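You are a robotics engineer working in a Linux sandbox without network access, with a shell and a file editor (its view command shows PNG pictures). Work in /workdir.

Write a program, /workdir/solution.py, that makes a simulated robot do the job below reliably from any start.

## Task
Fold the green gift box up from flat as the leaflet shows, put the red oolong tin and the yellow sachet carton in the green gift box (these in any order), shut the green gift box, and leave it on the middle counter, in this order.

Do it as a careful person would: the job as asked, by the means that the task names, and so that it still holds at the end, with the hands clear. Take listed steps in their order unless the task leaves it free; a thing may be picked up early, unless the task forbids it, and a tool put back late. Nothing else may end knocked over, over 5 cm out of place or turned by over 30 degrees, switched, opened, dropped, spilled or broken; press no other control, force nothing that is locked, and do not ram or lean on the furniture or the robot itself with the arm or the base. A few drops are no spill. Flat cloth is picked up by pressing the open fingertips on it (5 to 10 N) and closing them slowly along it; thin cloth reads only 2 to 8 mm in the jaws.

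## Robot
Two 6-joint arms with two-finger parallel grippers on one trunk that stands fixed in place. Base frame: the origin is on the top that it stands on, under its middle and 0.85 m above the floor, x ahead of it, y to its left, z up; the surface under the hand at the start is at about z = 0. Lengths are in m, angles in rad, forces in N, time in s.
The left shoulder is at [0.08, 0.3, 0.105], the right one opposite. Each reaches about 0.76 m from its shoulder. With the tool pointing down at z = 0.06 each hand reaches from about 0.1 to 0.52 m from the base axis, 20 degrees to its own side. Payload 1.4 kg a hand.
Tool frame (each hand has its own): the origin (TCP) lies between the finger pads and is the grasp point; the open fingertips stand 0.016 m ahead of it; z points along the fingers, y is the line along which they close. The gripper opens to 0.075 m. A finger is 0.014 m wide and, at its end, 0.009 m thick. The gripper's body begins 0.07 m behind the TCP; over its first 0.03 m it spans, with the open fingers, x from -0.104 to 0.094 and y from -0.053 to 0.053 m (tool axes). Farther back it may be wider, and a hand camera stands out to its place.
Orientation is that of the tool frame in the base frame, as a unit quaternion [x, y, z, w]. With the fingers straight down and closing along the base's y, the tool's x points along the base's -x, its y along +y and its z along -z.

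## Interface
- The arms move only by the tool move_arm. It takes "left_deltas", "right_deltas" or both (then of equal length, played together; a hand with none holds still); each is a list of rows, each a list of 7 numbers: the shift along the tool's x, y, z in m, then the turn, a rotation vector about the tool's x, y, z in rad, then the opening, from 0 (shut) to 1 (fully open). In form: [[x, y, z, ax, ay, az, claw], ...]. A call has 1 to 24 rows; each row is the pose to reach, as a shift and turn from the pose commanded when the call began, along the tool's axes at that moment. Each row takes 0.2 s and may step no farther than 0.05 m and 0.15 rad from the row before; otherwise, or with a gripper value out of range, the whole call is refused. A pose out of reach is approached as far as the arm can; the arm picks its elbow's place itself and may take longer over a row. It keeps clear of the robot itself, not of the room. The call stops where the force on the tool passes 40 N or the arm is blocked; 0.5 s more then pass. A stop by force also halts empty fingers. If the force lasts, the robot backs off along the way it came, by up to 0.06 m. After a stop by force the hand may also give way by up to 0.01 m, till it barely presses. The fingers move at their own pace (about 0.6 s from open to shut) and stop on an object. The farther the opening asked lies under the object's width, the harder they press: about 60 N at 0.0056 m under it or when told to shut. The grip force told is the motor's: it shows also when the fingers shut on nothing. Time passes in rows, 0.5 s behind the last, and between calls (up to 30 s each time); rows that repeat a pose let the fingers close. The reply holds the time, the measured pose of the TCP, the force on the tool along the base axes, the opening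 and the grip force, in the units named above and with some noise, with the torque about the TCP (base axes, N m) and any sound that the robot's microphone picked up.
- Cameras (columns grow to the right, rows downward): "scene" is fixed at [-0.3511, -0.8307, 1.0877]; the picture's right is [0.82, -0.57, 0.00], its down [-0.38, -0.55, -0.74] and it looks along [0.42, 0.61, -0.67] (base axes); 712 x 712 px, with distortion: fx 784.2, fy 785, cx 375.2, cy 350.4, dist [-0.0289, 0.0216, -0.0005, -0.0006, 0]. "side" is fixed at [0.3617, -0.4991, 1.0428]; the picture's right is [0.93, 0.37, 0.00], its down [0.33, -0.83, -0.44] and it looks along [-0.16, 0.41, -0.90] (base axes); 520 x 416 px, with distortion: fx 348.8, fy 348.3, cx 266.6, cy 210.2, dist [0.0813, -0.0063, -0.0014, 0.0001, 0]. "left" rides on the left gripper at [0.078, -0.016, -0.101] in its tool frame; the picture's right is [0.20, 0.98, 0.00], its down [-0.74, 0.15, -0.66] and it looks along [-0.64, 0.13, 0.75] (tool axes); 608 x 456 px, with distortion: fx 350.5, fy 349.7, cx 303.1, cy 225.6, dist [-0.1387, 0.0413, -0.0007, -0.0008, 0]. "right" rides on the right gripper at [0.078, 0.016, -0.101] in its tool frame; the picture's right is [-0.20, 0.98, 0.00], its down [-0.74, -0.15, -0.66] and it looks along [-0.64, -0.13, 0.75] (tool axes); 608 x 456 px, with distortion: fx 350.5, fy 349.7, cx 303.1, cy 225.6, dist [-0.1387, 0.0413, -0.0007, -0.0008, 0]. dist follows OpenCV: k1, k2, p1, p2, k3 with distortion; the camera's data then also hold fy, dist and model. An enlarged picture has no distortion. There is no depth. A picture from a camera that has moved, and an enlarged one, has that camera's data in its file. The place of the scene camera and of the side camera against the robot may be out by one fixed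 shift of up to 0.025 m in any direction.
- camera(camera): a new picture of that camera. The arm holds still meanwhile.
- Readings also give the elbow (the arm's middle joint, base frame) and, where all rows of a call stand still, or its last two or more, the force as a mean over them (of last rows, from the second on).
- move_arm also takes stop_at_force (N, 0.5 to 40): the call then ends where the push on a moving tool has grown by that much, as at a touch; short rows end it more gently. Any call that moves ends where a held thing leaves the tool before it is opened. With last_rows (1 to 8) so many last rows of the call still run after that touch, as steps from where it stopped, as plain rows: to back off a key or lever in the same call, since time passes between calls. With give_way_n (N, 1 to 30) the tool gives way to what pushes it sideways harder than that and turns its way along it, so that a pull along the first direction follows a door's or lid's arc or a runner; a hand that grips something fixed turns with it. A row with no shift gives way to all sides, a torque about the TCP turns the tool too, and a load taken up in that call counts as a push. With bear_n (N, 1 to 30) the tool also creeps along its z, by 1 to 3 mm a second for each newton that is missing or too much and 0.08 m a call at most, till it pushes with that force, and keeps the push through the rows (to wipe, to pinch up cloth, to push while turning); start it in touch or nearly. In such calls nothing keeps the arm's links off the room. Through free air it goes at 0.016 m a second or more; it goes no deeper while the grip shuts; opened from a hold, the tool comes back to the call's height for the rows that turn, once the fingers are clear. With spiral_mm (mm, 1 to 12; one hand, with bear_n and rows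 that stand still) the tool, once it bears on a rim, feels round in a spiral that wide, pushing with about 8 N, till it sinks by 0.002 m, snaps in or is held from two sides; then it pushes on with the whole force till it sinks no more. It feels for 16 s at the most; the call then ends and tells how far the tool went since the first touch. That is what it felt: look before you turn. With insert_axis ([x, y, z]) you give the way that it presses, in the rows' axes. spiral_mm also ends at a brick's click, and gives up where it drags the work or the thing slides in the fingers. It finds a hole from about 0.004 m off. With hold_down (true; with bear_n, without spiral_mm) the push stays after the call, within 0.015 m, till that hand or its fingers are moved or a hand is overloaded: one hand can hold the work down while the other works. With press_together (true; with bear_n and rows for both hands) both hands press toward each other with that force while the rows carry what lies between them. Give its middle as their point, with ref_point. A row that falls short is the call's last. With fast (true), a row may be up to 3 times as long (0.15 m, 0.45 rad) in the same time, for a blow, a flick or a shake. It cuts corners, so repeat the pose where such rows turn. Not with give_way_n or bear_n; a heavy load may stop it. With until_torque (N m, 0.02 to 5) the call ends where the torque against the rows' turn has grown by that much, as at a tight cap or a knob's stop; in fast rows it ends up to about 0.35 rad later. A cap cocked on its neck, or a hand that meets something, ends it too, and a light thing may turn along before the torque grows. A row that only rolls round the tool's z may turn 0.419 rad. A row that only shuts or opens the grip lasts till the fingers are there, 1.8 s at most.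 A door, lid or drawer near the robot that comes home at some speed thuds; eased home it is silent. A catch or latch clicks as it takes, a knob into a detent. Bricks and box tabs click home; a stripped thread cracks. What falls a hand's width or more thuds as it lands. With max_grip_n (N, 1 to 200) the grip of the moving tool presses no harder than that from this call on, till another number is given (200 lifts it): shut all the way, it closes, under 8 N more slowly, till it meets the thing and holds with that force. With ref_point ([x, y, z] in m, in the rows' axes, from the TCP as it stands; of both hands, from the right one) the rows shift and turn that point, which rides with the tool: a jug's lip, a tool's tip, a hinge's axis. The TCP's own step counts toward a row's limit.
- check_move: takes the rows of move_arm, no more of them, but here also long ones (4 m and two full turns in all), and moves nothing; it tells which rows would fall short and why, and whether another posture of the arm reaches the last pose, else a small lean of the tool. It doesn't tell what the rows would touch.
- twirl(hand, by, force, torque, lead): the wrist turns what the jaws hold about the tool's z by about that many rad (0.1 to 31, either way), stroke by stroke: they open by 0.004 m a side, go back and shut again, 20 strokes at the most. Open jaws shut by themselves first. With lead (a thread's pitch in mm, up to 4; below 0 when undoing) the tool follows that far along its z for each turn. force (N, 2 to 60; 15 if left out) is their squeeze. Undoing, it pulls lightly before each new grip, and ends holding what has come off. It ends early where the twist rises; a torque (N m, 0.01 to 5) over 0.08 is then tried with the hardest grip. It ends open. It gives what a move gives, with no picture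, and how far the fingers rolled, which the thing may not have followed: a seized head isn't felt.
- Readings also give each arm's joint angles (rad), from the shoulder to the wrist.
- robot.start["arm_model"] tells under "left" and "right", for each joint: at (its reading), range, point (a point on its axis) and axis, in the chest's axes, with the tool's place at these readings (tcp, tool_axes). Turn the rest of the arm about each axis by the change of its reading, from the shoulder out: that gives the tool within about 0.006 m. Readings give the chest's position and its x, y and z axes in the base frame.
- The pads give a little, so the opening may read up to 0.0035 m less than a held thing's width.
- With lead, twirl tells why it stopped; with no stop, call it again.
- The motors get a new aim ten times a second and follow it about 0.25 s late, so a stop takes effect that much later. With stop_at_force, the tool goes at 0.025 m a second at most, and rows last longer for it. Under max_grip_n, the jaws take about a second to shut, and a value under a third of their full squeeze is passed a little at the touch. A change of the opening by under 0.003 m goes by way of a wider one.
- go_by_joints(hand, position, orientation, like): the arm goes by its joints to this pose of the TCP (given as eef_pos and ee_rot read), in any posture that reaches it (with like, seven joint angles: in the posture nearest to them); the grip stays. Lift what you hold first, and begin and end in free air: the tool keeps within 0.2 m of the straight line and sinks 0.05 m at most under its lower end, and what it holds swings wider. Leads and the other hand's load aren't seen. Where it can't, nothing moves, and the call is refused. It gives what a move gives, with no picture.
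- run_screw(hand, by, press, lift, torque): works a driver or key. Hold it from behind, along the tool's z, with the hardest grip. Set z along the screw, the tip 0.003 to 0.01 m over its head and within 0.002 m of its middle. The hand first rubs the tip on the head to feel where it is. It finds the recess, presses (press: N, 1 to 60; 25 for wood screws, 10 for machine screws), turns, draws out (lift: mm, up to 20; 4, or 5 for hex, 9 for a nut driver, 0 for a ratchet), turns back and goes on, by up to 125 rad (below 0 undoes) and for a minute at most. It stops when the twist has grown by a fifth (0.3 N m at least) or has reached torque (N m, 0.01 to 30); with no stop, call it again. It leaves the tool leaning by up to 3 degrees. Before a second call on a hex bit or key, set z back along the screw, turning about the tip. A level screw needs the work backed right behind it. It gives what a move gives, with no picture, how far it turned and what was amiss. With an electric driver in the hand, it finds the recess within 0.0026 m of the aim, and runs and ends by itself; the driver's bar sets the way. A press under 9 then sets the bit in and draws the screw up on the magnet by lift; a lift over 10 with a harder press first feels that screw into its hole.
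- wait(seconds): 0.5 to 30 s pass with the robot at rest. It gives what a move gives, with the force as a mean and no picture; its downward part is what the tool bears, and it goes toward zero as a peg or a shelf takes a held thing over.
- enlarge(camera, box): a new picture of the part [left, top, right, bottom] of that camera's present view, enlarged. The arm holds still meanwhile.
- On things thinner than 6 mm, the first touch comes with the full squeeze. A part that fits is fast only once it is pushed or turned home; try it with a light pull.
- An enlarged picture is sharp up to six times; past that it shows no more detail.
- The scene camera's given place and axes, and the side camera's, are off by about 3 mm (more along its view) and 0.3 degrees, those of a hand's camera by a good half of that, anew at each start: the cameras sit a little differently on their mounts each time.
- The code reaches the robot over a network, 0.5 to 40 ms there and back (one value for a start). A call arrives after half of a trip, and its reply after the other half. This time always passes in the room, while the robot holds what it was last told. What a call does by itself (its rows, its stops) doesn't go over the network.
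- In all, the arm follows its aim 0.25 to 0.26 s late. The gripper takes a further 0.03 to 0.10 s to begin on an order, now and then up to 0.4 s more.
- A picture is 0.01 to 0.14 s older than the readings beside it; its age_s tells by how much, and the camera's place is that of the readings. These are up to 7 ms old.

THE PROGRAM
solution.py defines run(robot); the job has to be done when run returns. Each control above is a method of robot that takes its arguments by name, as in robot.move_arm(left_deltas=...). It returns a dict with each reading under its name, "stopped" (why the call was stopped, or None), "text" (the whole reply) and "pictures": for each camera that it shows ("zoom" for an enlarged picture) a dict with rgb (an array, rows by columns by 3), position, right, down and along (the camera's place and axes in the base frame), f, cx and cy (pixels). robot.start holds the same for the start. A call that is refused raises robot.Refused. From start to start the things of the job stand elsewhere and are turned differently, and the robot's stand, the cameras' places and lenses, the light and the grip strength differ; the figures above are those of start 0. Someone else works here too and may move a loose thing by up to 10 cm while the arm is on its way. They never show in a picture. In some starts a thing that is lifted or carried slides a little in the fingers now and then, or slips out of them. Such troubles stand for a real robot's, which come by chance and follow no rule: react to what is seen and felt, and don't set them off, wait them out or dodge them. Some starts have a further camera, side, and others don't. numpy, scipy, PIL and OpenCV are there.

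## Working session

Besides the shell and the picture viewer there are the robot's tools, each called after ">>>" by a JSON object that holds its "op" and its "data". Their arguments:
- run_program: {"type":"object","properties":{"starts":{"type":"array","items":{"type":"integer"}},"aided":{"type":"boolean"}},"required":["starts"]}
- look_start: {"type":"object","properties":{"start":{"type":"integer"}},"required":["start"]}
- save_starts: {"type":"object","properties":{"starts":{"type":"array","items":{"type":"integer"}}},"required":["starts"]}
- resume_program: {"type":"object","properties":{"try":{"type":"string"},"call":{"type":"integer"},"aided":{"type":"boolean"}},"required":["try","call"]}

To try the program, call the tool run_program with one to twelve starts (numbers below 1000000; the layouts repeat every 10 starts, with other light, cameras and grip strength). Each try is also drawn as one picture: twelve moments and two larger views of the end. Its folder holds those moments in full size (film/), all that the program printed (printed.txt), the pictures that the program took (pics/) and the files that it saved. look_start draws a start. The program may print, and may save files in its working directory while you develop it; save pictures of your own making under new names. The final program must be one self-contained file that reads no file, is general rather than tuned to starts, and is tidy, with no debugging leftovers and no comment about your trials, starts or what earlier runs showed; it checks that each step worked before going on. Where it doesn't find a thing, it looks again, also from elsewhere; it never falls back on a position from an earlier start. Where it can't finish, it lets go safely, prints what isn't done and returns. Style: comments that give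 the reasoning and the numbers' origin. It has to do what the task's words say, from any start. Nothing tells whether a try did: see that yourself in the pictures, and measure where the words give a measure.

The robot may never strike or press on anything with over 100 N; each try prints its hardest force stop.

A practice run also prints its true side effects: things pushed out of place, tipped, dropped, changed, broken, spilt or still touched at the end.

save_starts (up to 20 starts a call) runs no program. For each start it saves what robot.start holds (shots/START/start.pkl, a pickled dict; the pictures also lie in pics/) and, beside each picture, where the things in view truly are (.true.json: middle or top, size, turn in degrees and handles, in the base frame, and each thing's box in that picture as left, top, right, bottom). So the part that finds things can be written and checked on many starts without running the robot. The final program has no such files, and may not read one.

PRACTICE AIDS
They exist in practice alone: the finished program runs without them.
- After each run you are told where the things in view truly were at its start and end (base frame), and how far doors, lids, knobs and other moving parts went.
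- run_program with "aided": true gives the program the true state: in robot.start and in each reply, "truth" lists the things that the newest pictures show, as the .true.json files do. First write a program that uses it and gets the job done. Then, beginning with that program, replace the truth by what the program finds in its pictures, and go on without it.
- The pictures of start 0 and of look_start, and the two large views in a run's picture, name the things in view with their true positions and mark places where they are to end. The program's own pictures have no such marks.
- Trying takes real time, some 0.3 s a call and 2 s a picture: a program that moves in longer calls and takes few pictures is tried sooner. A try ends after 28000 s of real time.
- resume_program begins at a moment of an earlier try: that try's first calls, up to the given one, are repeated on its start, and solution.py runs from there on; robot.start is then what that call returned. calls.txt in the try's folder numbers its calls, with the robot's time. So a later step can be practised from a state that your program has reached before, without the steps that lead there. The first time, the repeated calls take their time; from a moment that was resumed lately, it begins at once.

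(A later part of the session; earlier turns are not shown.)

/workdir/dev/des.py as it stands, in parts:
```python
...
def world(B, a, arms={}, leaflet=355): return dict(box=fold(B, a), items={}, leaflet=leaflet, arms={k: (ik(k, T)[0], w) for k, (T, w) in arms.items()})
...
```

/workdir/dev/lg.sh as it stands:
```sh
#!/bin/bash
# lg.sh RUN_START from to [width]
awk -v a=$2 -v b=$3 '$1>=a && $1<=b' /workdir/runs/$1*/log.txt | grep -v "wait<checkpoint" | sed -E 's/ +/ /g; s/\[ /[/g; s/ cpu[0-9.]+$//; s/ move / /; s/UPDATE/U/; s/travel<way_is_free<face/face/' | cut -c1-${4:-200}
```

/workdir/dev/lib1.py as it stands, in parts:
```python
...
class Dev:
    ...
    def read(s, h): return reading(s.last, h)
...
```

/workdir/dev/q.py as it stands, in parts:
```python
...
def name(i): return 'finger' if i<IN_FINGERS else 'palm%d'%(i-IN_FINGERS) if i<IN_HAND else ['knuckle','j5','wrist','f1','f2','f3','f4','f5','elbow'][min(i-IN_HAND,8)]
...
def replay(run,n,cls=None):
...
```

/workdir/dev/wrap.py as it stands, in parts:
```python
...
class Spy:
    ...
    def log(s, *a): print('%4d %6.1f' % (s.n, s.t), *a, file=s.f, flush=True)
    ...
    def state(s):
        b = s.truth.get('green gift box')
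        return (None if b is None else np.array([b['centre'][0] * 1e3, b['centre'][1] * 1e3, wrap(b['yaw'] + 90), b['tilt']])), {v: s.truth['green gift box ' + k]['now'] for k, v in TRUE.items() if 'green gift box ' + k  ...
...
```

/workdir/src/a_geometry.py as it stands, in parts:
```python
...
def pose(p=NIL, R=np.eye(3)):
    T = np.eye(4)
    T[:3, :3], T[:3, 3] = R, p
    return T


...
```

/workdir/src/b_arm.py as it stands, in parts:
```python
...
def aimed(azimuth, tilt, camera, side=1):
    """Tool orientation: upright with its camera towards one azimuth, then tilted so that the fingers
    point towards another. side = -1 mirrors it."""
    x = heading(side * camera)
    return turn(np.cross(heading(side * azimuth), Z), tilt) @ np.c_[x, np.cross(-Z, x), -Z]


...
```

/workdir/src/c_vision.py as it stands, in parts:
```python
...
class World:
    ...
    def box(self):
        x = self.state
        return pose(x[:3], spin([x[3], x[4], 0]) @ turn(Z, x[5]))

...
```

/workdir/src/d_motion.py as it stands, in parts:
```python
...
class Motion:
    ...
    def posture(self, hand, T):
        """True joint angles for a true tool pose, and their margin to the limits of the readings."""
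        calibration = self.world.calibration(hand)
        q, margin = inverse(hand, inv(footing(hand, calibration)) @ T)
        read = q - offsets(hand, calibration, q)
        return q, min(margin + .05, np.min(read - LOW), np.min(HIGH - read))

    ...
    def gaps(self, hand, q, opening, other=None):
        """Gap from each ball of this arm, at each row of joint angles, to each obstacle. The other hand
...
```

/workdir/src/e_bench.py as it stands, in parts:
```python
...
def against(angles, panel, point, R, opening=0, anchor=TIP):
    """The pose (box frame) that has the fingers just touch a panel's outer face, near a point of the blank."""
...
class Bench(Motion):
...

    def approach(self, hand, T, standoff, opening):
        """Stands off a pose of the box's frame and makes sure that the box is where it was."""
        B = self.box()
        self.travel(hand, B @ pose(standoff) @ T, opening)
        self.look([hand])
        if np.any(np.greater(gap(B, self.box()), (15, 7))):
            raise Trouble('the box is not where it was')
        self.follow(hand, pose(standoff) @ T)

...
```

```bash
cd /workdir; grep -n "======" runs/085_start100/log.txt | cut -c1-60 | sed -n 9,14p; dev/lg.sh 085_start100 240 346 220; echo; dev/lg.sh 085_start103 325 366 220;  echo; dev/lg.sh 085_start109 310 362 220
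```

```text
200: 240  427.9 ====== fold_ear 1 back cpu 59
220: 266  477.0 ====== fold_ear 1 front cpu 69
230: 279  499.6 ====== raise_side 1 cpu 72
246: 298  535.8 ====== set_back_upright 1 cpu 76
255: 310  558.3 ====== roll_side 1 cpu 80
269: 327  587.5 ====== set_back_upright 1 cpu 85
 240 427.9 ====== fold_ear 1 back cpu 59
 241 429.7 withdraw<release<pinch<hold_front<fold_ear r6 F[2 4 -1] w0.2 g42 
 242 439.2 travel<approach<pinch<hold_front<fold_ear r24 F[1 4 1] w27.9 g0 
 243 443.0 travel<approach<pinch<hold_front<fold_ear r16 F[-1 1 3] w27.9 g0 
 246 443.0 U[scsiri] fit 0.93 n0 box [245.9 -42.7 -0. ] err [0.9 -2.7 -0. ] F 81 B 87 tuck 51 beL -13 tL 24(18) iL -4(0) beR -11
 247 444.8 approach<pinch<hold_front<fold_ear r1 F[0 2 3] w27.9 g0 
 248 446.1 pinch<hold_front<fold_ear r4 F[1 -1 3] w27.9 g0 
 249 447.7 shut_on_card<pinch<hold_front<fold_ear r5 F[1 0 0] w2.2 g60 {B85}
 250 449.4 hold_front<fold_ear r6 F[2 1 7] w2.4 g60 {box248,-36,-1 F88}
 252 449.4 U[scsi] fit 0.92 n0 box [248.2 -38.9 -0.7] err [0.2 -2.9 0.3] F 88 B 85 tuck 51 beL -14 tL 24(18) iL -3(0) feR -3 beR -11 oR -3(0)
 253 456.5 travel<approach<fold_ear l24 F[5 -1 1] w0.0 g46 
 254 459.1 travel<approach<fold_ear l10 F[1 0 2] w0.0 g46 
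 257 459.1 U[scsile] fit 0.91 n0 box [247.9 -38.9 -0.6] err [-0.1 -2.9 0.4] F 88 B 85 tuck 51 beL -13 tL 23(18) iL -3(0) feR -3 beR -11 oR -4(0)
 258 460.7 approach<fold_ear l1 F[3 0 -1] w0.0 g46 
 259 462.1 fold_ear l4 F[0 1 3] w0.0 g46 
 260 466.1 fold_ear l17 F[-3 6 0] w0.0 g46 {B80 beL142}
 261 471.6 wait wait<fold_ear {B76}
 262 474.3 fold_ear l11 F[0 -1 -4] w0.0 g46 {beL83}
 265 474.3 U[scsile] fit 0.90 n0 box [246.6 -38.4 0.1] err [0.6 -2.4 0.1] F 87 B 77 tuck 53 beL 84 tL 22(18) feR -3 beR -11 oR -3(0)
 266 477.0 ====== fold_ear 1 front cpu 69
 267 482.9 travel<approach<fold_ear l21 F[1 -3 2] w0.0 g46 
 270 482.9 U[scsile] fit 0.87 n0 box [246.6 -38.2 0.2] err [0.6 -2.2 0.2] F 87 B 76 tuck 53 beL 84 tL 22(18) feR -3 beR -11 oR -3(0)
 271 484.6 approach<fold_ear l1 F[1 -2 2] w0.0 g46 
 272 485.9 fold_ear l4 F[2 1 3] w0.0 g46 
 273 489.2 fold_ear l13 F[-2 3 0] w0.0 g46 {feL138}
 274 494.7 wait wait<fold_ear 
 275 497.5 fold_ear l11 F[-1 -1 -4] w0.0 g46 {feL81}
 278 497.5 U[scsile] fit 0.89 n0 box [246.6 -38.9 0.2] err [-0.4 -2.9 0.2] F 88 B 76 tuck 53 feL 81 beL 84 tL 22(18) feR -3 beR -11 oR -4(0)
 279 499.6 ====== raise_side 1 cpu 72
 280 506.1 travel<approach<raise_side l24 F[-3 2 -1] w74.6 g0 
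 281 507.0 travel<approach<raise_side l2 F[-2 9 2] w74.5 g0 
 284 507.0 U[scsile] fit 0.88 n0 box [246.3 -39.7 -0.1] err [-0.7 -3.7 -0.1] F 88 B 75 tuck 52 feL 81 beL 84 tL 23(18) feR -3 beR -11 oR -3(0)
 285 508.7 approach<raise_side l1 F[-1 8 3] w74.4 g0 
 286 510.0 raise_side l4 F[0 -1 3] w74.5 g0 
 287 511.6 raise_side l5 F[1 3 1] w75.2 g2 
 288 515.4 raise_side l16 F[3 -2 3] w18.1 g1 {oL12 tL63 iL12}
 289 517.5 raise_side l8 F[-6 3 0] w2.0 g60 {oL6 tL72}
 290 521.7 raise_side l18 F[-1 5 -6] w2.0 g60 {feL89 beL89 oL87 tL2 iL-7}
 291 527.3 wait wait<raise_side 
 292 529.0 raise_side l6 F[-1 -4 1] w2.0 g60 {feL86 beL83 oL57 tL25 iL2}
 293 531.5 raise_side l7 F[-2 1 -3] w51.8 g0 {oL48 tL22}
 294 533.9 face<inspect<raise_side l5 F[0 1 1] w51.8 g0 
 297 533.9 U[scsile] fit 0.90 n0 box [246.5 -35.7 0. ] err [0.5 -1.7 0. ] TILT1 F 88 B 74 tuck 51 feL 81(85) beL 84 oL 47 tL 27(22) beR -11 oR -3(1)
 298 535.8 ====== set_back_upright 1 cpu 76
 299 541.8 travel<approach<set_back_upright l23 F[-6 2 -1] w0.0 g40 {box245,-34,0^1}
 302 541.8 U[scsile] fit 0.89 n0 box [246. -36.2 -0.1] err [1. -2.2 -0.1] TILT1 F 88 B 75 tuck 53 feL 81(85) beL 83 oL 46 tL 28(22) beR -11 oR -3(1)
 303 543.4 approach<set_back_upright l1 F[4 0 -1] w0.0 g41 
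 304 548.2 set_back_upright l21 F[7 -1 0] w0.0 g40 {beL88}
 305 551.4 set_back_upright l13 F[-3 0 -3] w0.0 g41 {B88}
 306 556.2 face<inspect<set_back_upright l14 F[4 -2 2] w0.0 g40 {beL84}
 309 556.2 U[scsile] fit 0.94 n0 box [245.6 -36.1 0.3] err [0.6 -2.1 0.3] TILT1 F 88 B 89 tuck 52 feL 81 beL 85 oL 45 tL 28(22) iL -3(1) beR -14
 310 558.3 ====== roll_side 1 cpu 80
 311 564.0 travel<approach<roll_side l18 F[3 1 2] w44.1 g0 
 314 564.0 U[scsile] fit 0.92 n0 box [245.2 -36.5 0.4] err [0.2 -2.5 0.4] TILT1 F 88 B 88 tuck 52 feL 81 beL 85 oL 45 tL 29(22) iL -4(1) beR -14
 315 565.7 approach<roll_side l1 F[-1 0 -3] w44.1 g0 
 316 571.2 roll_side l22 F[-1 3 1] w40.5 g1 {feL90 beL90 oL90 tL99 iL11}
 317 574.0 roll_side l9 F[0 1 3] w22.2 g2 {iL59}
 318 575.8 roll_side l6 F[-5 8 9] w14.1 g57 {tL78 iL89}
 319 577.0 roll_side l3 F[0 1 21] w12.9 g48 {tL74 iL96}
 320 578.9 roll_side l7 F[-5 3 34] w10.6 g22 {tL70 iL105}
 321 580.7 roll_side l6 F[0 0 -2] w59.8 g0 {oL88 tL74 iL79}
 322 581.8 roll_side l3 F[0 0 -3] w59.8 g0 {feL85 beL83 oL52 tL55 iL56}
 323 584.8 face<inspect<roll_side l11 F[0 -1 2] w59.8 g0 {B83}
 326 584.8 U[scsile] fit 0.91 n0 box [245.2 -38.5 0.2] err [0.2 -2.5 0.2] F 88 B 83 tuck 49 feL 81(85) beL 85 oL 52 tL 63(55) iL 47(56!) beR -12
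 327 587.5 ====== set_back_upright 1 cpu 85
 328 592.1 travel<approach<set_back_upright l16 F[-6 2 -2] w0.0 g46 
 331 592.1 U[scsile] fit 0.91 n0 box [245.2 -38.5 0.1] err [0.2 -2.5 0.1] F 88 B 83 tuck 50 feL 81(85) beL 85 oL 51 tL 65(55!) iL 46(56!) beR -12
 332 593.9 approach<set_back_upright l1 F[-4 2 -1] w0.0 g46 
 333 597.9 set_back_upright l17 F[7 -1 0] w0.0 g46 {beL88}
 334 601.0 set_back_upright l13 F[-2 -1 -2] w0.0 g46 {B88}
 335 606.1 face<inspect<set_back_upright l16 F[4 -3 3] w0.0 g46 {beL85}
 338 606.1 U[scsile] fit 0.94 n0 box [245.1 -38.1 0.3] err [0.1 -2.1 0.3] F 88 B 88 tuck 48(52) feL 81(85) beL 85 oL 50 tL 68(55!) iL 43(56!) beR -14
 339 608.2 ====== roll_side 1 cpu 89
 340 613.0 travel<approach<roll_side l16 F[0 0 3] w65.9 g0 
 343 613.0 U[scsile] fit 0.89 n0 box [244.9 -38.2 0.4] err [-0.1 -2.2 0.4] F 88 B 87 tuck 48(52) feL 81(85) beL 85 oL 50 tL 69(55!) iL 42(56!) beR -14
 344 614.5 approach<roll_side l1 F[4 -3 2] w65.9 g0 
 345 617.2 roll_side l11 F[-2 10 4] w52.4 g16 {feL141 beL88 oL74 tL2 iL114}
 346 619.0 roll_side l8 F[-1 -1 6] w59.4 g0 stops so far: 1, the hardest at 41 N | stopped in row 6 (left hand): the force on the tool passed its limit at 41 N (the readings are from after the stop); the commanded pose i
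 346 619.0 TROUBLE stopped in row 6 (left hand): the force on the tool passed its limit at 41 N (the readings are from after the stop); the commanded pose is now the measured one roll_side:1866>follow:1284>move:1050>move

 325 562.2 travel<approach<roll_side l19 F[3 1 3] w44.4 g0 
 328 562.2 U[scsile] fit 0.85 n0 box [244.6 -39.7 -0.7] err [9.6 1.3 0.3] F 88 B 89 tuck 51 feL 83 beL 75(84!) oL 45 tL 34(24!) iL -9(1!) beR -13
 329 563.9 approach<roll_side l1 F[4 2 3] w44.4 g0 
 330 569.4 roll_side l22 F[1 0 2] w40.3 g1 {feL89 beL89 oL89 tL98 iL13}
 331 572.2 roll_side l9 F[0 4 0] w22.2 g2 {iL60}
 332 574.0 roll_side l6 F[-3 2 7] w15.2 g46 {tL80 iL86}
 333 575.1 roll_side l3 F[-3 2 19] w14.4 g41 {tL77 iL91}
 334 577.0 roll_side l7 F[-5 5 30] w13.9 g38 {iL94}
 335 578.8 roll_side l6 F[1 -1 -3] w60.0 g0 {iL73}
 336 579.9 roll_side l3 F[0 -1 -3] w60.0 g0 {feL85 beL84 oL52 tL55 iL51}
 337 582.4 face<inspect<roll_side l8 F[1 -2 2] w60.0 g0 {B83}
 340 582.4 U[scsile] fit 0.79 n0 box [244.3 -40.4 -0.7] err [10.3 1.6 0.3] F 89 B 83 tuck 47(51) feL 83 beL 75(84!) oL 52 tL 38(55!) iL 68(51!) beR -13
 341 585.3 face<inspect<roll_side l6 F[0 -1 2] w60.0 g0 
 344 585.3 U[scsilele] fit 0.87 n0 box [244.6 -39.5 -0.8] err [10.6 2.5 0.2] F 88 B 83 tuck 47(51) feL 83 beL 75(84!) oL 52 tL 64(55!) iL 42(51!) beR -13 iR 4(1)
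 345 587.5 ====== set_back_upright 1 cpu 83
 346 593.7 travel<approach<set_back_upright l24 F[-1 0 1] w0.0 g38 
 347 595.2 travel<approach<set_back_upright l5 F[1 -1 1] w0.0 g38 
 350 595.2 U[scsile] fit 0.85 n0 box [244.5 -39.4 -0.6] err [10.5 2.6 0.4] F 88 B 83 tuck 47(51) feL 83 beL 75(84!) oL 51 tL 64(55!) iL 42(51!) beR -13 iR 4(1)
 351 596.9 approach<set_back_upright l1 F[4 0 1] w0.0 g38 
 352 600.9 set_back_upright l17 F[6 0 1] w0.0 g38 {beL88}
 353 604.0 set_back_upright l13 F[1 0 -3] w0.0 g38 {B88}
 354 608.4 face<inspect<set_back_upright l15 F[3 -2 2] w0.0 g38 {beL85}
 357 608.4 U[scsile] fit 0.89 n0 box [244.5 -39. -0.7] err [10.5 3. 0.3] F 88 B 88 tuck 47(51) feL 83 beL 75(85!) oL 51 tL 66(55!) iL 41(51!) beR -13 iR 3
 358 610.4 ====== roll_side 1 cpu 87
 359 616.0 travel<approach<roll_side l21 F[-1 0 2] w65.6 g0 
 362 616.0 U[scsile] fit 0.82 n0 box [244.3 -39.4 -0.7] err [10.3 2.6 0.3] F 88 B 89 tuck 47(51) feL 83 beL 75(85!) oL 50 tL 66(55!) iL 41(51!) beR -13 iR 4
 363 617.7 approach<roll_side l1 F[0 2 0] w65.6 g0 
 364 620.4 roll_side l11 F[-2 14 7] w53.6 g20 {box234,-43,-1^2 F92 feL146 beL88 oL74 tL-2 iL117}
 365 622.4 roll_side l8 F[-2 1 2] w65.8 g0 stops so far: 1, the hardest at 44 N | stopped in row 8 (left hand): the force on the tool passed its limit at 44 N (the readings are from after the stop); the commanded pose is
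 365 622.4 TROUBLE stopped in row 8 (left hand): the force on the tool passed its limit at 44 N (the readings are from after the stop); the commanded pose is now the measured one roll_side:1866>follow:1284>move:1050>move
 366 624.0 let_go<recover<recover l4 F[0 -6 0] w22.3 g2 stops so far: 1, the hardest at 44 N {box239,-49,-3^1 feL89 oL88 tL43 iL106}

 310 516.5 ====== raise_side 1 cpu 82
 311 522.0 travel<approach<raise_side l20 F[-5 2 -1] w74.7 g0 {B77}
 314 522.0 U[scsile] fit 0.93 n0 box [246.3 -41.8 -1.1] err [5.3 -1.8 -0.1] TILT1 F 88 B 77 tuck 50 feL 80 beL 75 tL 32(20!) iL -8(0!) beR -13 oR -4
 315 524.4 approach<raise_side l1 F[4 -2 0] w74.7 g0 
 316 525.8 raise_side l4 F[-1 0 2] w74.7 g0 
 317 527.1 raise_side l4 F[-3 5 1] w75.1 g2 {B74}
 318 530.9 raise_side l16 F[3 -1 2] w17.6 g1 {oL8 tL68 iL12}
 319 533.0 raise_side l8 F[-1 -3 3] w1.8 g60 {oL4 tL74}
 320 537.2 raise_side l18 F[-3 6 -8] w1.8 g60 {feL89 beL88 oL87 tL3 iL-7}
 321 542.7 wait wait<raise_side 
 322 544.4 raise_side l6 F[0 -5 2] w1.8 g60 {feL86 beL82 oL59 tL23 iL2}
 323 546.4 raise_side l7 F[-3 2 -4] w51.9 g0 {oL48}
 324 548.3 face<inspect<raise_side l5 F[3 -4 2] w51.9 g0 
 327 548.3 U[scsile] fit 0.90 n0 box [245.8 -42.1 -1.2] err [4.8 -3.1 -0.2] F 88 B 75 tuck 50 feL 80(85) beL 75(82) wL -3 oL 46 tL 37(23!) iL -10(1!) beR -14
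 328 553.4 face<inspect<raise_side l11 F[-4 1 -4] w51.9 g0 
 331 553.4 U[scsilele] fit 0.90 n0 box [245.7 -41.8 -1.1] err [4.7 -2.8 -0.1] F 88 B 75 tuck 51 feL 80(85) beL 82 wL -3 oL 46 tL 40(23!) iL -14(1!) beR -14
 332 556.1 ====== set_back_upright 1 cpu 90
 333 562.5 travel<approach<set_back_upright l24 F[-6 1 -1] w0.0 g46 
 334 564.5 travel<approach<set_back_upright l7 F[-7 1 -2] w0.0 g46 
 337 564.5 U[scsile] fit 0.90 n0 box [245.5 -41.9 -1.1] err [4.5 -1.9 -0.1] F 88 B 75 tuck 51 feL 80(85) beL 82 wL -3 oL 46 tL 41(23!) iL -14(1!) beR -14
 338 566.3 approach<set_back_upright l1 F[4 -1 2] w0.0 g46 
 339 571.0 set_back_upright l21 F[6 0 0] w0.0 g46 {B93 beL88}
 340 574.3 set_back_upright l13 F[-5 0 -2] w0.0 g46 {B89 oR-0}
 341 579.0 face<inspect<set_back_upright l15 F[3 -1 2] w0.0 g46 {box240,-40,-1 beL84}
 344 579.0 U[scsile] fit 0.93 n0 box [245.1 -41.9 -1. ] err [5.1 -1.9 0. ] F 89 B 89 tuck 50 feL 80(85) beL 85 oL 44 tL 41(23!) iL -15(1!) beR -14
 345 580.9 ====== roll_side 1 cpu 94
 346 586.5 travel<approach<roll_side l21 F[1 2 2] w43.7 g0 
 349 586.5 U[scsile] fit 0.93 n0 box [244.8 -42.8 -1.1] err [4.8 -2.8 -0.1] F 89 B 89 tuck 50 feL 80(85) beL 84 oL 44 tL 40(23!) iL -15(1!) beR -14
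 350 588.1 approach<roll_side l1 F[-2 2 -2] w43.7 g0 
 351 593.6 roll_side l22 F[0 3 2] w40.0 g1 {feL89 beL89 oL88 tL98 iL11}
 352 596.5 roll_side l9 F[1 3 2] w22.0 g2 {iL60}
 353 598.2 roll_side l6 F[-3 1 10] w13.9 g50 {oL90 tL77 iL91}
 354 599.3 roll_side l3 F[-3 3 19] w12.1 g39 {tL72 iL100}
 355 601.2 roll_side l7 F[-4 6 29] w11.5 g24 {iL103}
 356 603.0 roll_side l6 F[1 -2 1] w60.1 g0 {oL88 iL80}
 357 604.1 roll_side l3 F[0 0 -2] w60.1 g0 {feL86 beL82 oL51 tL55 iL56}
 358 606.4 face<inspect<roll_side l8 F[1 -1 2] w60.1 g0 {B83}
 361 606.4 U[scsile] fit 0.91 n0 box [244. -42.1 -0.7] err [4. -2.1 0.3] F 89 B 83 tuck 47(51) feL 80(86) beL 84 oL 52 tL 70(55!) iL 40(56!) beR -14
 362 610.2 ====== set_back_upright 1 cpu 99
```

```bash
cd /workdir; cat src/a_geometry.py | sed -n 1,297p | grep -v '^\s*$' | cut -c1-170 | sed -n 1,250p
```

```text
"""Folds the green gift box, packs the red tin and the yellow carton, and shuts the box.
Lengths are in mm, forces in N, angles in degrees (joint angles in rad); poses are 4 x 4 matrices.
The program keeps a model of the box (its pose and sixteen creases) and fits it to pictures after
every step. The same fit calibrates the cameras and the arms, whose readings alone are several
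degrees off. What the model shows decides the next step, so a step that failed is done again.
"""
import collections
import contextlib
import copy
import itertools
import re
import cv2
import numpy as np
from scipy.sparse.csgraph import dijkstra
from scipy.spatial.transform import Rotation
class Trouble(Exception):
    """A step did not go as meant: let go, look, and decide anew."""
class Blocked(Trouble):
    """There is no free way to a pose; nothing has moved."""
# ---------------------------------------------------------------------------------- geometry
X, Y, Z = np.eye(3)
NIL = np.zeros(3)
HANDS = ('left', 'right')
SIGN = {'left': 1, 'right': -1}
OTHER = {'left': 'right', 'right': 'left'}
norm = np.linalg.norm
def unit(v):
    return np.asarray(v, float) / norm(v)
def dot(a, b):
    return np.einsum('...i,...i->...', a, b)
def length(vectors):
    return np.sqrt(dot(vectors, vectors))
def heading(azimuth):
    return np.array([np.cos(np.radians(azimuth)), np.sin(np.radians(azimuth)), 0])
def bearing(v):
    return np.degrees(np.arctan2(v[1], v[0]))
def wrap(angle):
    return (angle + 180) % 360 - 180
def spin(vector):
    """Rotation matrix of a rotation vector in degrees."""
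    return cv2.Rodrigues(np.radians(np.asarray(vector, float)))[0]
def turn(axis, angle):
    return spin(unit(axis) * angle)
def rotvec(R):
    return np.degrees(cv2.Rodrigues(np.ascontiguousarray(R))[0][:, 0])
def pose(p=NIL, R=np.eye(3)):
    T = np.eye(4)
    T[:3, :3], T[:3, 3] = R, p
    return T
def up(z):
    return pose([0, 0, z])
def flat(x, y, yaw):
    return pose([x, y, 0], turn(Z, yaw))
def about(point, vector):
    R = spin(vector)
    return pose(point - R @ point, R)
def inv(T):
    return pose(-T[:3, :3].T @ T[:3, 3], T[:3, :3].T)
def apply(T, points):
    return np.asarray(points, float) @ T[:3, :3].T + T[:3, 3]
def mix(A, B, share):
    """The pose that share of the way from A to B."""
    return pose(A[:3, 3] + share * (B[:3, 3] - A[:3, 3]), A[:3, :3] @ spin(share * rotvec(A[:3, :3].T @ B[:3, :3])))
def gap(A, B):
    """Distance and angle between two poses."""
    return norm(A[:3, 3] - B[:3, 3]), norm(rotvec(A[:3, :3].T @ B[:3, :3]))
def blend(x, table):
    """Row of a table, interpolated at x in its first column."""
    columns = np.array(table, float).T
    return [np.interp(x, columns[0], column) for column in columns[1:]]
# ---------------------------------------------------------------------------------- the box
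# The box's frame lies under the middle of its floor: x (called u) towards the lid, y (v) to the
# left. Panels are outlined where they lie in the flat blank; sizes are measured from pictures of it.
# A crease reads 0 when flat and 90 when the box is finished.
CARD = 3.0
HALF_DEPTH, HALF_WIDTH, HEIGHT = 51.4, 83.3, 61.1
LID_FOOT, LID_END, TUCK_END = 112.5, 212.1, 266.0
EAR_FOOT, WING_FOOT = 80.0, 72.3
OUTER_END, TOP_END, INNER_END = 144.3, 151.0, 209.5
LETTER = {1: 'L', -1: 'R'}
def _panels():
    """name: (parent, a point on the crease, outline)"""
    def both(half):
        return half + [(u, -v) for u, v in half[::-1]]
    def strip(u0, u1, v):
        return both([(u0, v), (u1, v)])
    notch = [(11 * np.cos(a) - LID_FOOT, 11 * np.sin(a)) for a in np.radians([15, 45, 70, 90])]
    tuck = [(LID_END, 67), (246, 67), (253.7, 65.5), (260.1, 61.1), (264.5, 54.7), (TUCK_END, 47)]
    ear = [(54.5, EAR_FOOT), (54.5, 123), (58.5, 127.3), (93.5, 127.3), (108, 103), (109.7, EAR_FOOT)]
    wing = [(114, WING_FOOT), (118, 87), (127, 100), (140, 112), (155.5, 122.5), (185.5, 122.5), (204, WING_FOOT)]
    outer = [(-52, HALF_WIDTH), (-52, OUTER_END), (52, OUTER_END), (52, HALF_WIDTH)]
    top = [(-48.5, OUTER_END), (-48.5, TOP_END), (48.5, TOP_END), (48.5, OUTER_END)]
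    inner = [(-48.2, TOP_END), (-45, INNER_END), (-10, INNER_END), (-8, 212.5), (8, 212.5), (10, INNER_END),
             (45, INNER_END), (48.2, TOP_END)]
    panels = {'floor': (None, None, strip(-HALF_DEPTH, HALF_DEPTH, HALF_WIDTH)),
              'front': ('floor', (-HALF_DEPTH, 0), both(notch + [(-LID_FOOT, EAR_FOOT), (-HALF_DEPTH, EAR_FOOT)])),
              'back': ('floor', (HALF_DEPTH, 0), strip(HALF_DEPTH, LID_FOOT, EAR_FOOT)),
              'lid': ('back', (LID_FOOT, 0), strip(LID_FOOT, LID_END, WING_FOOT)),
              'tuck': ('lid', (LID_END, 0), both(tuck))}
    for s, k in LETTER.items():
        for name, parent, v, outline in (('front ear', 'front', EAR_FOOT, [(-u, v) for u, v in ear]),
                                         ('back ear', 'back', EAR_FOOT, ear), ('wing', 'lid', WING_FOOT, wing),
                                         ('outer', 'floor', HALF_WIDTH, outer), ('top', 'outer' + k, OUTER_END, top),
                                         ('inner', 'top' + k, TOP_END, inner)):
            panels[name + k] = (parent, (0, s * v), [(u, s * w) for u, w in outline])
    return panels
PANELS = _panels()
NAMES = list(PANELS)
CREASES = NAMES[1:]
def _hinge(name):
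    """A point on the crease (at mid-thickness), its axis, and the way from it to the panel's free end."""
    point = np.array([*PANELS[name][1], CARD / 2])
    out = np.sign([point[0], point[1], 0])
    return point, np.cross(out, Z), out
def _twist(point, axis):
    A = np.zeros((4, 4))
    A[:3, :3] = np.cross(np.eye(3), axis)
    A[:3, 3] = np.cross(point, axis)
    return A
def _hangs_on(panel, crease):
    return panel is not None and (panel == crease or _hangs_on(PANELS[panel][0], crease))
HINGE = {name: _hinge(name) for name in CREASES}
TWIST = {name: _twist(*HINGE[name][:2]) for name in CREASES}
HANGS_ON = np.array([[_hangs_on(panel, crease) for crease in CREASES] for panel in NAMES])
def fold(angles, box=np.eye(4)):
    """Pose of every panel. Creases not named are flat; angles may be arrays, for many boxes at once."""
    poses = {'floor': box}
    for name in CREASES:
        a, A = np.radians(angles.get(name, 0))[..., None, None], TWIST[name]
        poses[name] = poses[PANELS[name][0]] @ (np.eye(4) + np.sin(a) * A + (1 - np.cos(a)) * (A @ A))
    return poses
def _map():
    """Which panel lies where in the blank, four cells to the mm, with 80 mm of margin."""
    cells = np.full((620 * 4, 560 * 4), 255, np.uint8)
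    for i, name in enumerate(NAMES):
        corners = (np.array(PANELS[name][2]) + [200, 310]) * 4 - .5
        cv2.fillPoly(cells, [np.round(corners * 16).astype(np.int32)], i, shift=4)
    return cells
PANEL_MAP = _map()
OUTSIDE = np.array([cv2.distanceTransform((PANEL_MAP[2::4, 2::4] != i).astype(np.uint8), cv2.DIST_L2, 5)
                    for i in range(len(NAMES))])
def lookup(cells, u, v, per_mm=1):
    rows = np.clip((v + 310) * per_mm, 0, cells.shape[0] - 1).astype(int)
    return cells[rows, np.clip((u + 200) * per_mm, 0, cells.shape[1] - 1).astype(int)]
def cast(poses, eye, rays, names=NAMES):
    """What each ray meets first: distance, panel number (-1: none), and whether it is a face, not a cut edge."""
    far, who, face = np.full(len(rays), np.inf), np.full(len(rays), -1), np.zeros(len(rays), bool)
    for name in names:
        i, start, way = NAMES.index(name), apply(inv(poses[name]), eye), rays @ poses[name][:3, :3]
        for z, out in ((CARD, 1), (0, -1)):
            t = (z - start[2]) / np.where(abs(way[:, 2]) < 1e-9, 1e-9, way[:, 2])
            near = np.flatnonzero((t > 0) & (t < far))
            near = near[lookup(PANEL_MAP, start[0] + t[near] * way[near, 0], start[1] + t[near] * way[near, 1], 4) == i]
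            far[near], who[near], face[near] = t[near], i, (start[2] - z) * out > 0
    return far, who, face
RIM_STEP = 3.0
def _rims():
    """Points along the cut edges: panel number, place, and the way out of the panel."""
    rows = []
    for i, name in enumerate(NAMES):
        outline = np.array(PANELS[name][2], float)
        for a, b in zip(outline, np.roll(outline, -1, 0)):
            count = int(norm(b - a) / RIM_STEP) - 1
            for share in (np.arange(count) + 1) / (count + 1):
                p, along = a + share * (b - a), unit(b - a)
                for out in ([-along[1], along[0]], [along[1], -along[0]]):
                    if lookup(PANEL_MAP, *(p + .8 * np.array(out)), 4) == 255:
                        rows.append([i, *p, CARD / 2, *out, 0])
    rows = np.array(rows)
    return rows[:, 0].astype(int), rows[:, 1:4], rows[:, 4:]
def _folds():
    """Points along the creases: panel number, its parent's number, place, and the crease's axis."""
    rows = []
    for name in CREASES:
        point, axis, out = HINGE[name]
        corners = np.c_[PANELS[name][2], np.zeros(len(PANELS[name][2]))]
        ends = corners[abs((corners - point) @ out) < .1] @ axis
        for along in np.arange(ends.min() + RIM_STEP, ends.max() - RIM_STEP, RIM_STEP):
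            rows.append([NAMES.index(name), NAMES.index(PANELS[name][0]), *point + along * axis, *axis])
    rows = np.array(rows)
    return rows[:, 0].astype(int), rows[:, 1].astype(int), rows[:, 2:5], rows[:, 5:]
RIM_PANEL, RIM_POINT, RIM_OUT = _rims()
FOLD_PANEL, FOLD_PARENT, FOLD_POINT, FOLD_AXIS = _folds()
def stacked(poses):
    return np.stack(np.broadcast_arrays(*[poses[name] for name in NAMES]), -3)
def carry(frames, points):
    """Each point, moved by its own frame."""
    return swing(frames, points) + frames[..., :3, 3]
def swing(frames, vectors):
    return np.einsum('...ij,...j->...i', frames[..., :3, :3], vectors)
def _hull(name):
    """Sixteen corners round the panel, for drawing it."""
    corners = list(cv2.convexHull(np.float32(PANELS[name][2]))[:, 0])
    while len(corners) < 16:
        i = int(np.argmax([norm(corners[k] - corners[k - 1]) for k in range(len(corners))]))
        corners.insert(i, (corners[i] + corners[i - 1]) / 2)
    return np.c_[corners, np.full(16, CARD / 2), np.ones(16)]
HULL = {name: _hull(name) for name in NAMES}
def outlines(poses, names=NAMES):
    """Corners of these panels in the room: boxes x panels x corners x 3."""
    parts = [HULL[name] @ np.swapaxes(poses[name].reshape(-1, 4, 4), 1, 2) for name in names]
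    return np.stack(np.broadcast_arrays(*parts), 1)[..., :3]
```

```bash
cd /workdir; cat src/b_arm.py | grep -v '^\s*$' | cut -c1-170; cat dev/dryrun.py | cut -c1-220
```

```text
# ---------------------------------------------------------------------------------- the arms
# Link lengths and ranges are those of robot.start["arm_model"], with the right arm's sense of turning.
FOOT = {'left': np.array([60., 300, 105]), 'right': np.array([60., -300, 105])}
UPPER_ARM, FOREARM, ELBOW_BEND, WRIST = 264., 252.3, .2403, 74.
HAND = np.array([43.9, 0, 166.4])
LOW = np.array([-2.58, -1.5359, .0349, -1.5359, -1.5359, -2.0595])
HIGH = np.array([2.58, 2.0595, 3.0543, 1.5359, 1.5359, 2.0595])
TIP = np.array([0, 0, 16.])
# How far each joint trails its command by friction (rad), and how far it gives way beyond that
# (rad per N m): from the joint readings in free air and while pressing on the counter.
SLACK = np.radians([.35, .2, .35, 1.35, .52, .48])
GIVE = 1 / np.array([200, 400, 280, 14, 15, 10.])
# What is calibrated for an arm, as (expected value, spread): six joint offsets, the sag of joints
# 2 to 5 in degrees per N m, shift and tilt of its foot, shift and turn of its camera.
ARM_GUESS = np.array([0, 0, .7, 0, 0, 0] + [.07, .05, .7, .7] + [0, 0, 0, -.1, -.6] + [-1.4, .6, -1.3, 0, 0, 0])
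ARM_SPREAD = np.array([1, 1, 1, 3, 3, 3] + [.05, .05, .3, .3] + [12, 6, 4, .3, .5] + [1.5, 1.5, 1.5, .2, .2, .2])
def swivel(axis, angle):
    """Rotation matrices about a coordinate axis (0, 1, 2), for an angle or an array of them, in rad."""
    R = np.zeros(np.shape(angle) + (3, 3))
    i, j = (axis + 1) % 3, (axis + 2) % 3
    R[..., axis, axis], R[..., j, i], R[..., i, j] = 1, np.sin(angle), -np.sin(angle)
    R[..., i, i] = R[..., j, j] = np.cos(angle)
    return R
def links(hand, q):
    """Shoulder, elbow, wrist and hand joint, and the frames of the foot, the wrist and the tool."""
    q = np.asarray(q).T
    base = swivel(2, q[0])
    shoulder = FOOT[hand] + 20 * base[..., 0]
    elbow = shoulder + UPPER_ARM * (base @ swivel(1, q[1]))[..., 2]
    wrist = elbow + FOREARM * (base @ swivel(1, q[1] + q[2] - ELBOW_BEND))[..., 2]
    pitched = base @ swivel(1, q[1] + q[2] + q[3])
    return shoulder, elbow, wrist, wrist + WRIST * pitched[..., 2], base, pitched, pitched @ swivel(0, q[4]) @ swivel(2, q[5])
def forward(hand, q):
    *_, knuckle, _, _, R = links(hand, q)
    return pose(knuckle + R @ HAND, R)
def inverse(hand, T):
    """Joint angles for a tool pose, and how far (rad) they are from the nearest limit."""
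    R = T[:3, :3]
    knuckle = T[:3, 3] - R @ HAND - FOOT[hand]
    base = np.arctan2(knuckle[1], knuckle[0])
    M = swivel(2, -base) @ R
    pitch = np.arctan2(M[0, 2], M[2, 2]) % (2 * np.pi)
    r, z = np.hypot(*knuckle[:2]) - 20 - WRIST * np.sin(pitch), knuckle[2] - WRIST * np.cos(pitch)
    stretch = (r * r + z * z - UPPER_ARM ** 2 - FOREARM ** 2) / (2 * UPPER_ARM * FOREARM)
    bend = np.arccos(np.clip(stretch, -1, 1))
    lean = np.arctan2(r, z) - np.arctan2(FOREARM * np.sin(bend), UPPER_ARM + FOREARM * np.cos(bend))
    q = np.array([base, lean, bend + ELBOW_BEND, pitch - lean - bend - ELBOW_BEND,
                  -np.arcsin(np.clip(M[1, 2], -1, 1)), np.arctan2(M[1, 0], M[1, 1])])
    return q, min(np.min(q - LOW), np.min(HIGH - q), (.97 - stretch) * 4)
def torques(hand, q, force=NIL):
    """Joint torques (N m) of the links' own weight, and those that exert a force with the fingertips."""
    shoulder, elbow, wrist, knuckle, base, pitched, R = links(hand, q)
    axes = np.array([Z, base[:, 1], base[:, 1], base[:, 1], pitched[:, 0], R[:, 2]])
    joints = np.array([FOOT[hand], shoulder, elbow, wrist, knuckle, knuckle])
    centres = np.array([(shoulder + elbow) / 2, (elbow + wrist) / 2, (wrist + knuckle) / 2, knuckle, knuckle + 70 * R[:, 2]])
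    carried = np.triu(np.ones((6, 6)))[:, 1:] * [1.2, 1., .5, .4, .8] * 9.81    # rough link masses in kg
    moment = carried @ centres - carried.sum(1)[:, None] * joints
    weight = moment[:, 0] * axes[:, 1] - moment[:, 1] * axes[:, 0]
    return weight / 1e3, np.sum(axes * ((knuckle + R @ (HAND + TIP) - joints) @ np.cross(np.eye(3), force)), 1) / 1e3
def flex(calibration):
    return np.radians(np.r_[0, calibration[6:10], 0])
def offsets(hand, calibration, q):
    """True joint angles less those read."""
    return np.radians(calibration[:6]) + flex(calibration) * torques(hand, q)[0]
def footing(hand, calibration):
    return pose(calibration[10:13]) @ about(FOOT[hand], [*calibration[13:15], 0])
def true_tool(hand, calibration, q):
    return footing(hand, calibration) @ forward(hand, q + offsets(hand, calibration, q))
def aimed(azimuth, tilt, camera, side=1):
    """Tool orientation: upright with its camera towards one azimuth, then tilted so that the fingers
    point towards another. side = -1 mirrors it."""
    x = heading(side * camera)
    return turn(np.cross(heading(side * azimuth), Z), tilt) @ np.c_[x, np.cross(-Z, x), -Z]
def at(point, R, anchor=TIP):
    """The tool pose that brings a point of the tool (the middle of the fingertips) to this point."""
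    return pose(np.asarray(point, float) - R @ anchor, R)
def _hand_balls():
    """Balls (x, y, z, radius) that fill a finger, a blade that widens away from the camera, and the hand."""
    finger = [(x, r, 16 - behind, r + 1)
              for behind, r, width, count in ((4, 4, 3, 2), (13, 4, 8, 2), (24, 4.5, 19, 3), (37, 7, 30, 3),
                                              (52, 9, 45, 4), (68, 11, 77, 5))
              for x in np.linspace(-width, 7 - r, count)]
    palm = [(x, y, -79, 15) for x in np.linspace(-90, -4, 5) for y in (-35, -12, 12, 35)]
    palm += [(-44, 0, -112, 34), (-44, 0, -140, 34), (80, 0, -114, 30), (15, 0, -115, 16), (42, 0, -115, 16)]
    return np.array(finger, float), np.array(palm, float)
FINGER, PALM = _hand_balls()
RADII = np.r_[FINGER[:, 3], FINGER[:, 3], PALM[:, 3], 35, 44, 62, [38] * 4, [48] * 2, [38] * 5, [48] * 2]
IN_FINGERS, IN_HAND = 2 * len(FINGER), 2 * len(FINGER) + len(PALM)
POST = np.array([[16., 0, 60], [-116, 0, 400]])    # the rod of the robot's head, between the arms
def fingers(width):
    one = FINGER[:, :3] + [0, width / 2, 0]
    return np.r_[one, one * [1, -1, 1]]
def balls(hand, q, width):
    """Middles of the balls that stand for hand and arm (see RADII), for each row of joint angles."""
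    q = np.atleast_2d(q)
    shoulder, elbow, wrist, knuckle, base, pitched, R = links(hand, q)
    shares = np.linspace(.2, 1, 5)
    forearm = base @ swivel(1, q[:, 1] + q[:, 2])
    crank = elbow + forearm @ [-60, 0, 35]    # the forearm is cranked 60 mm off the elbow
    arm = [knuckle, knuckle - 62 * pitched[..., 0], wrist + forearm @ [14, 0, 4]]
    arm += [wrist + f * (crank - wrist) for f in shares] + [elbow] + [elbow + f * (shoulder - elbow) for f in shares]
    arm += [0 * shoulder + FOOT[hand] - z * Z for z in (35, 70)]
    own = np.r_[fingers(width), PALM[:, :3]] + HAND
    return np.concatenate([knuckle[:, None] + own @ np.swapaxes(R, 1, 2), np.stack(arm, 1)], 1)
import sys
exec(open('/workdir/dev/off.py').read())
class Fake:
    class Refused(Exception): pass
    def __init__(s,start):
        s.start=start; s.r={k:v for k,v in start.items() if k!='pictures'}; s.T={h:rd(start,h) for h in HANDS}; s.t=0; s.n=0; s.job=None
    def rep(s):
        s.n+=1
        for h in HANDS:
            s.r[h+'_eef_pos']=s.T[h][:3,3]/1e3; s.r[h+'_ee_rot']=Rotation.from_matrix(s.T[h][:3,:3]).as_quat()
        s.r['stopped']=None; s.r['text']=''; return dict(s.r)
    def move_arm(s,**k):
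        for h in HANDS:
            rows=k.get(h+'_deltas')
            if rows:
                rows=np.array(rows); assert len(rows)<=24
                prev=np.eye(4)
                for r in rows:
                    T=pose(r[:3]*1e3,spin(np.degrees(r[3:6]))); d,a=gap(prev,T); assert d<=50 and a<=8.59,(d,a); prev=T
                s.T[h]=s.T[h]@prev; n=len(rows)
                w=rows[-1,6]*75
                if w<1: w=s.job.shutw(h)
                s.r[h+'_gripper_width']=w/1e3
        s.t+=.2*n+.5
        return s.rep()
    def wait(s,seconds): s.t+=seconds; return s.rep()
    def go_by_joints(s,**k): return s.rep()
class Dry(Job):
    def shutw(s,h):
        import inspect as I
        fs=[f for f in I.stack(0)]; names=[f.function for f in fs]
        if 'pick' in names and 'travel' not in names: return ITEMS[[f for f in fs if f.function=='pick'][0].frame.f_locals['name']][1]
        if s.arms[h].load: return ITEMS[s.arms[h].load][1]
        if (s.holder and s.holder[0]==h and isinstance(s.holder[1],str)) or 'raise_side' in names: return 2
        return 0
    def view(s,*a,**k): s.pics+=1; return None
    def look(s,hands=(),ranges=(),earlier=()):
        s.pics+=len(hands)+2; s.world.covariance[:22,:22]=np.eye(22); s.world.agreement=1; s.world.expect(angles=s.world.locked); return []
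    def locate(s,name,hand=None): return s.world.items[name]
    def find_inside(s,name,hand):
        spots = apply(s.box(), grid((-20, 0, 20), (-40, -20, 0, 20, 40), [20])); s.face(hand, spots.mean(0), spots, lambda rays: rays.any(1).sum()); return np.eye(4)
    def feel(s,poses): s.move_together({h:[T] for h,T in poses.items()}); return {h:0 for h in poses}
    def command(s,hand,T,force):
        import inspect as I
        q,m=s.posture(hand,T); rdq=q-offsets(hand,s.world.calibration(hand),q)
        trav=any(f.function=='travel' for f in I.stack(0))
        s.rec.append((hand,q,m,trav,rdq))
        Job.command(s,hand,T,force)
        return forward(hand,rdq)
    def send(s,rows,options):
        for h in rows:
            rec=[r for r in s.rec if r[0]==h]
            g=s.gaps(h,[r[1] for r in rec],rows[h][-1][1] if not s.arms[h].load else 55); tr=rec[0][3]
            for k,v in g.items():
                if len(rows)==2 and k in('other arm','other hand'): continue
                if tr: key=('T',h[0],k if k in('other arm','other hand','robot','leaflet','tin','carton','counter') else 'box'); val=v.min()
                elif k in NAMES or k=='counter': key=('W',h[0],k); val=v[:,IN_FINGERS:IN_HAND+8].min()
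                else: key=('W',h[0],k); val=v.min()
                s.worst[key]=min(s.worst.get(key,99),val)
            for r in rec:
                mm=np.degrees(np.minimum(r[4]-LOW,HIGH-r[4])); j=int(np.argmin(mm)); key=('J',h[0],'j%d'%(j+1)); s.worst[key]=min(s.worst.get(key,99),mm[j])
                if r[2]<0: s.worst[('J',h[0],'margin')]=min(s.worst.get(('J',h[0],'margin'),0),np.degrees(r[2]))
        s.rec=[]
        Job.send(s,rows,options)
def dry(n,verbose=True,lim=8):
    r,th=shot(n); f=Fake(r); j=Dry(f); f.job=j; j.rec=[]; j.worst={}; j.pics=0; W=j.world
    b,_=from_truth(th); W.expect(flat(*b))
    L=([v for k,v in th.items() if 'leaflet' in k]+[dict(centre=[.5,.14])])[0]; W.leaflet=(L['centre'][0]*1e3-96.5,L['centre'][1]*1e3-210,L['centre'][1]*1e3+210)
    for k,nm in (('tin','red oolong tin'),('carton','yellow sachet carton')): W.items[k]=pose(np.array(th[nm]['centre'])*1e3,turn(Z,th[nm]['yaw']))
    def bear():
        for hand in HANDS:
            T=j.tool(hand); j.move(hand, pose([min(0, 250 - T[0, 3]), 0, 0]) @ T, step=35)
        for hand in HANDS:
            used=[]
            for u, v in [(200, 0), (150, 100), (0, -150), (150, -100), (0, 150), (-60, 0)]:
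                points = apply(W.box, RIM_POINT[::3])
                used.append(j.face(hand, apply(W.box, [u, v, 0]), points, lambda rays: min(rays.any(1).sum(), 60), used, room=50))
            if verbose: print('   ',hand,np.degrees(used).round().astype(int).tolist())
            j.park(hand)
    step=(bear,); cnt=0
    while step and cnt<45:
        cnt+=1; t0,n0,c0,p0=f.t,f.n,time.process_time(),j.pics; j.worst={}; err=''
        try: step[0](*step[1:])
        except Trouble as e:
            import traceback; tb=traceback.extract_tb(e.__traceback__); err=' TROUBLE '+str(e)+' '+'>'.join('%s:%d'%(x.name,x.lineno) for x in tb[1:])
        bad=' '.join('%s%s:%s=%.0f'%(k[0],k[1],k[2].replace(' ','_'),v) for k,v in sorted(j.worst.items()) if v<(lim if k[0]!='J' else 4))
        if verbose or err or bad: print(n,step[0].__name__,*step[1:],'| %ds %dc %dp cpu%.1f'%(f.t-t0,f.n-n0,j.pics-p0,time.process_time()-c0),W.state[[0,1,5]].round().astype(int).tolist(),bad,err)
        if err: break
        step=j.next_step()
    print(n,'total',int(f.t),'s',f.n,'calls',j.pics,'pics')
    return j
if __name__=='__main__':
    for n in sys.argv[1:]: dry(int(n),len(sys.argv)<3)
```

```bash
cd /workdir; for s in 101 102 104 105 107; do echo "### $s"; grep "======\|TROUBLE" runs/085_start$s/log.txt | cut -c1-200 | grep -A2 -m1 set_back; done; cat > /tmp/a1.py <<'E'
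exec(open('/workdir/dev/q.py').read())
import glob,re
for s in (101,102,104,105,107,106,100):
    run='085_start%d'%s
    n=[int(l.split()[0]) for l in open('/workdir/runs/%s/log.txt'%run) if '====== set_back' in l][0]
    j=replay(run,n); a=j.world.angles; side=1; hand='left'
    push=lambda back: against({**a,'back':back},'wingL',(150,88),aimed(262,42,175,side))
    behind=pose([8,0,0])@push(a['back']); B=j.box()
    print(s,{k:round(v) for k,v in a.items() if abs(v)>3}, j.world.state[[0,1,5]].round(), j.world.leaflet)
    for nm,T in (('standoff',pose([10,25,15])@behind),('behind',behind),('end',push(95))):
        q,m=j.posture(hand,B@T); g=j.gaps(hand,q,0)
        print('   ',nm,round(np.degrees(m)),{k:(round(v.min()),name(v.argmin())) for k,v in g.items() if v.min()<8})
E
python3 /tmp/a1.py
```

```text
### 101
 360  623.9 ====== set_back_upright 1 cpu 90
 360  623.9 TROUBLE there is no free way for the left hand set_back_upright:1831>approach:1383>travel:1227>route:1217
 375  657.2 ====== set_back_upright 1 cpu 98
### 102
 310  526.8 ====== set_back_upright 1 cpu 72
 310  526.8 TROUBLE there is no free way for the left hand set_back_upright:1831>approach:1383>travel:1227>route:1217
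 325  560.6 ====== set_back_upright 1 cpu 80
### 104
 312  536.4 ====== set_back_upright 1 cpu 72
 312  536.4 TROUBLE there is no free way for the left hand set_back_upright:1831>approach:1383>travel:1227>route:1217
 327  570.0 ====== set_back_upright 1 cpu 79
### 105
 345  583.4 ====== set_back_upright 1 cpu 90
 345  583.4 TROUBLE there is no free way for the left hand set_back_upright:1831>approach:1383>travel:1227>route:1217
 360  615.4 ====== set_back_upright 1 cpu 97
### 107
 329  575.1 ====== set_back_upright 1 cpu 86
 329  575.1 TROUBLE there is no free way for the left hand set_back_upright:1831>approach:1383>travel:1227>route:1217
 344  608.8 ====== set_back_upright 1 cpu 95
101 {'front': 88, 'back': 74, 'tuck': 52, 'front earL': 80, 'back earL': 84, 'outerL': 45, 'topL': 35, 'innerL': -10, 'front earR': -6, 'back earR': -9, 'topR': -3, 'innerR': 5} [247. -33.  -0.] (400, np.float64(-116.0), np.float64(306.0))
    standoff 24 {'leaflet': (-22, 'j5')}
    behind 32 {'leaflet': (-16, 'j5')}
    end 36 {'wingL': (-8, 'finger')}
102 {'front': 88, 'back': 75, 'tuck': 49, 'front earL': 79, 'back earL': 83, 'outerL': 46, 'topL': 31, 'innerL': -5, 'back earR': -12} [248. -36.  -1.] (400, np.float64(-122.0), np.float64(300.0))
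    standoff 27 {'leaflet': (-20, 'j5')}
    behind 34 {'wingL': (8, 'finger'), 'leaflet': (-13, 'j5')}
    end 38 {'wingL': (-8, 'finger')}
104 {'front': 88, 'back': 73, 'tuck': 50, 'front earL': 79, 'back earL': 84, 'outerL': 47, 'topL': 25, 'back earR': -10} [246. -35.  -0.] (400, np.float64(-92.0), np.float64(326.8800000000001))
    standoff 27 {'leaflet': (-21, 'j5')}
    behind 34 {'leaflet': (-15, 'j5')}
    end 39 {'wingL': (-8, 'finger')}
105 {'front': 87, 'back': 74, 'tuck': 51, 'front earL': 80, 'back earL': 84, 'outerL': 46, 'topL': 32, 'innerL': -7, 'front earR': -5, 'back earR': -11} [249. -37.  -1.] (408, np.float64(-128.0), np.float64(300.0))
    standoff 19 {'leaflet': (-19, 'j5')}
    behind 27 {'leaflet': (-12, 'j5')}
    end 31 {'wingL': (-8, 'finger')}
107 {'front': 88, 'back': 74, 'tuck': 50, 'front earL': 79, 'back earL': 76, 'outerL': 46, 'topL': 36, 'innerL': -9, 'back earR': -12, 'innerR': 4} [246. -42.  -1.] (400, np.float64(-32.0), np.float64(390.60000000000014))
    standoff 26 {'leaflet': (-22, 'j5')}
    behind 33 {'wingL': (7, 'finger'), 'leaflet': (-16, 'j5')}
    end 37 {'wingL': (-8, 'finger')}
106 {'front': 89, 'back': 74, 'tuck': 51, 'front earL': 81, 'back earL': 82, 'outerL': 45, 'topL': 33, 'innerL': -6, 'back earR': -13} [244. -41.  -1.] (404, np.float64(-8.0), np.float64(399.89999999999986))
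    standoff 24 {'leaflet': (-15, 'j5')}
    behind 31 {'wingL': (8, 'finger'), 'leaflet': (-8, 'j5')}
    end 35 {'wingL': (-8, 'finger')}
100 {'front': 88, 'back': 74, 'tuck': 51, 'front earL': 81, 'back earL': 84, 'outerL': 47, 'topL': 27, 'back earR': -11, 'outerR': -3} [247. -36.   0.] (408, np.float64(-38.0), np.float64(384.0))
    standoff 28 {'leaflet': (-10, 'j5')}
    behind 35 {'leaflet': (-4, 'j5')}
    end 39 {'wingL': (-8, 'finger')}
```

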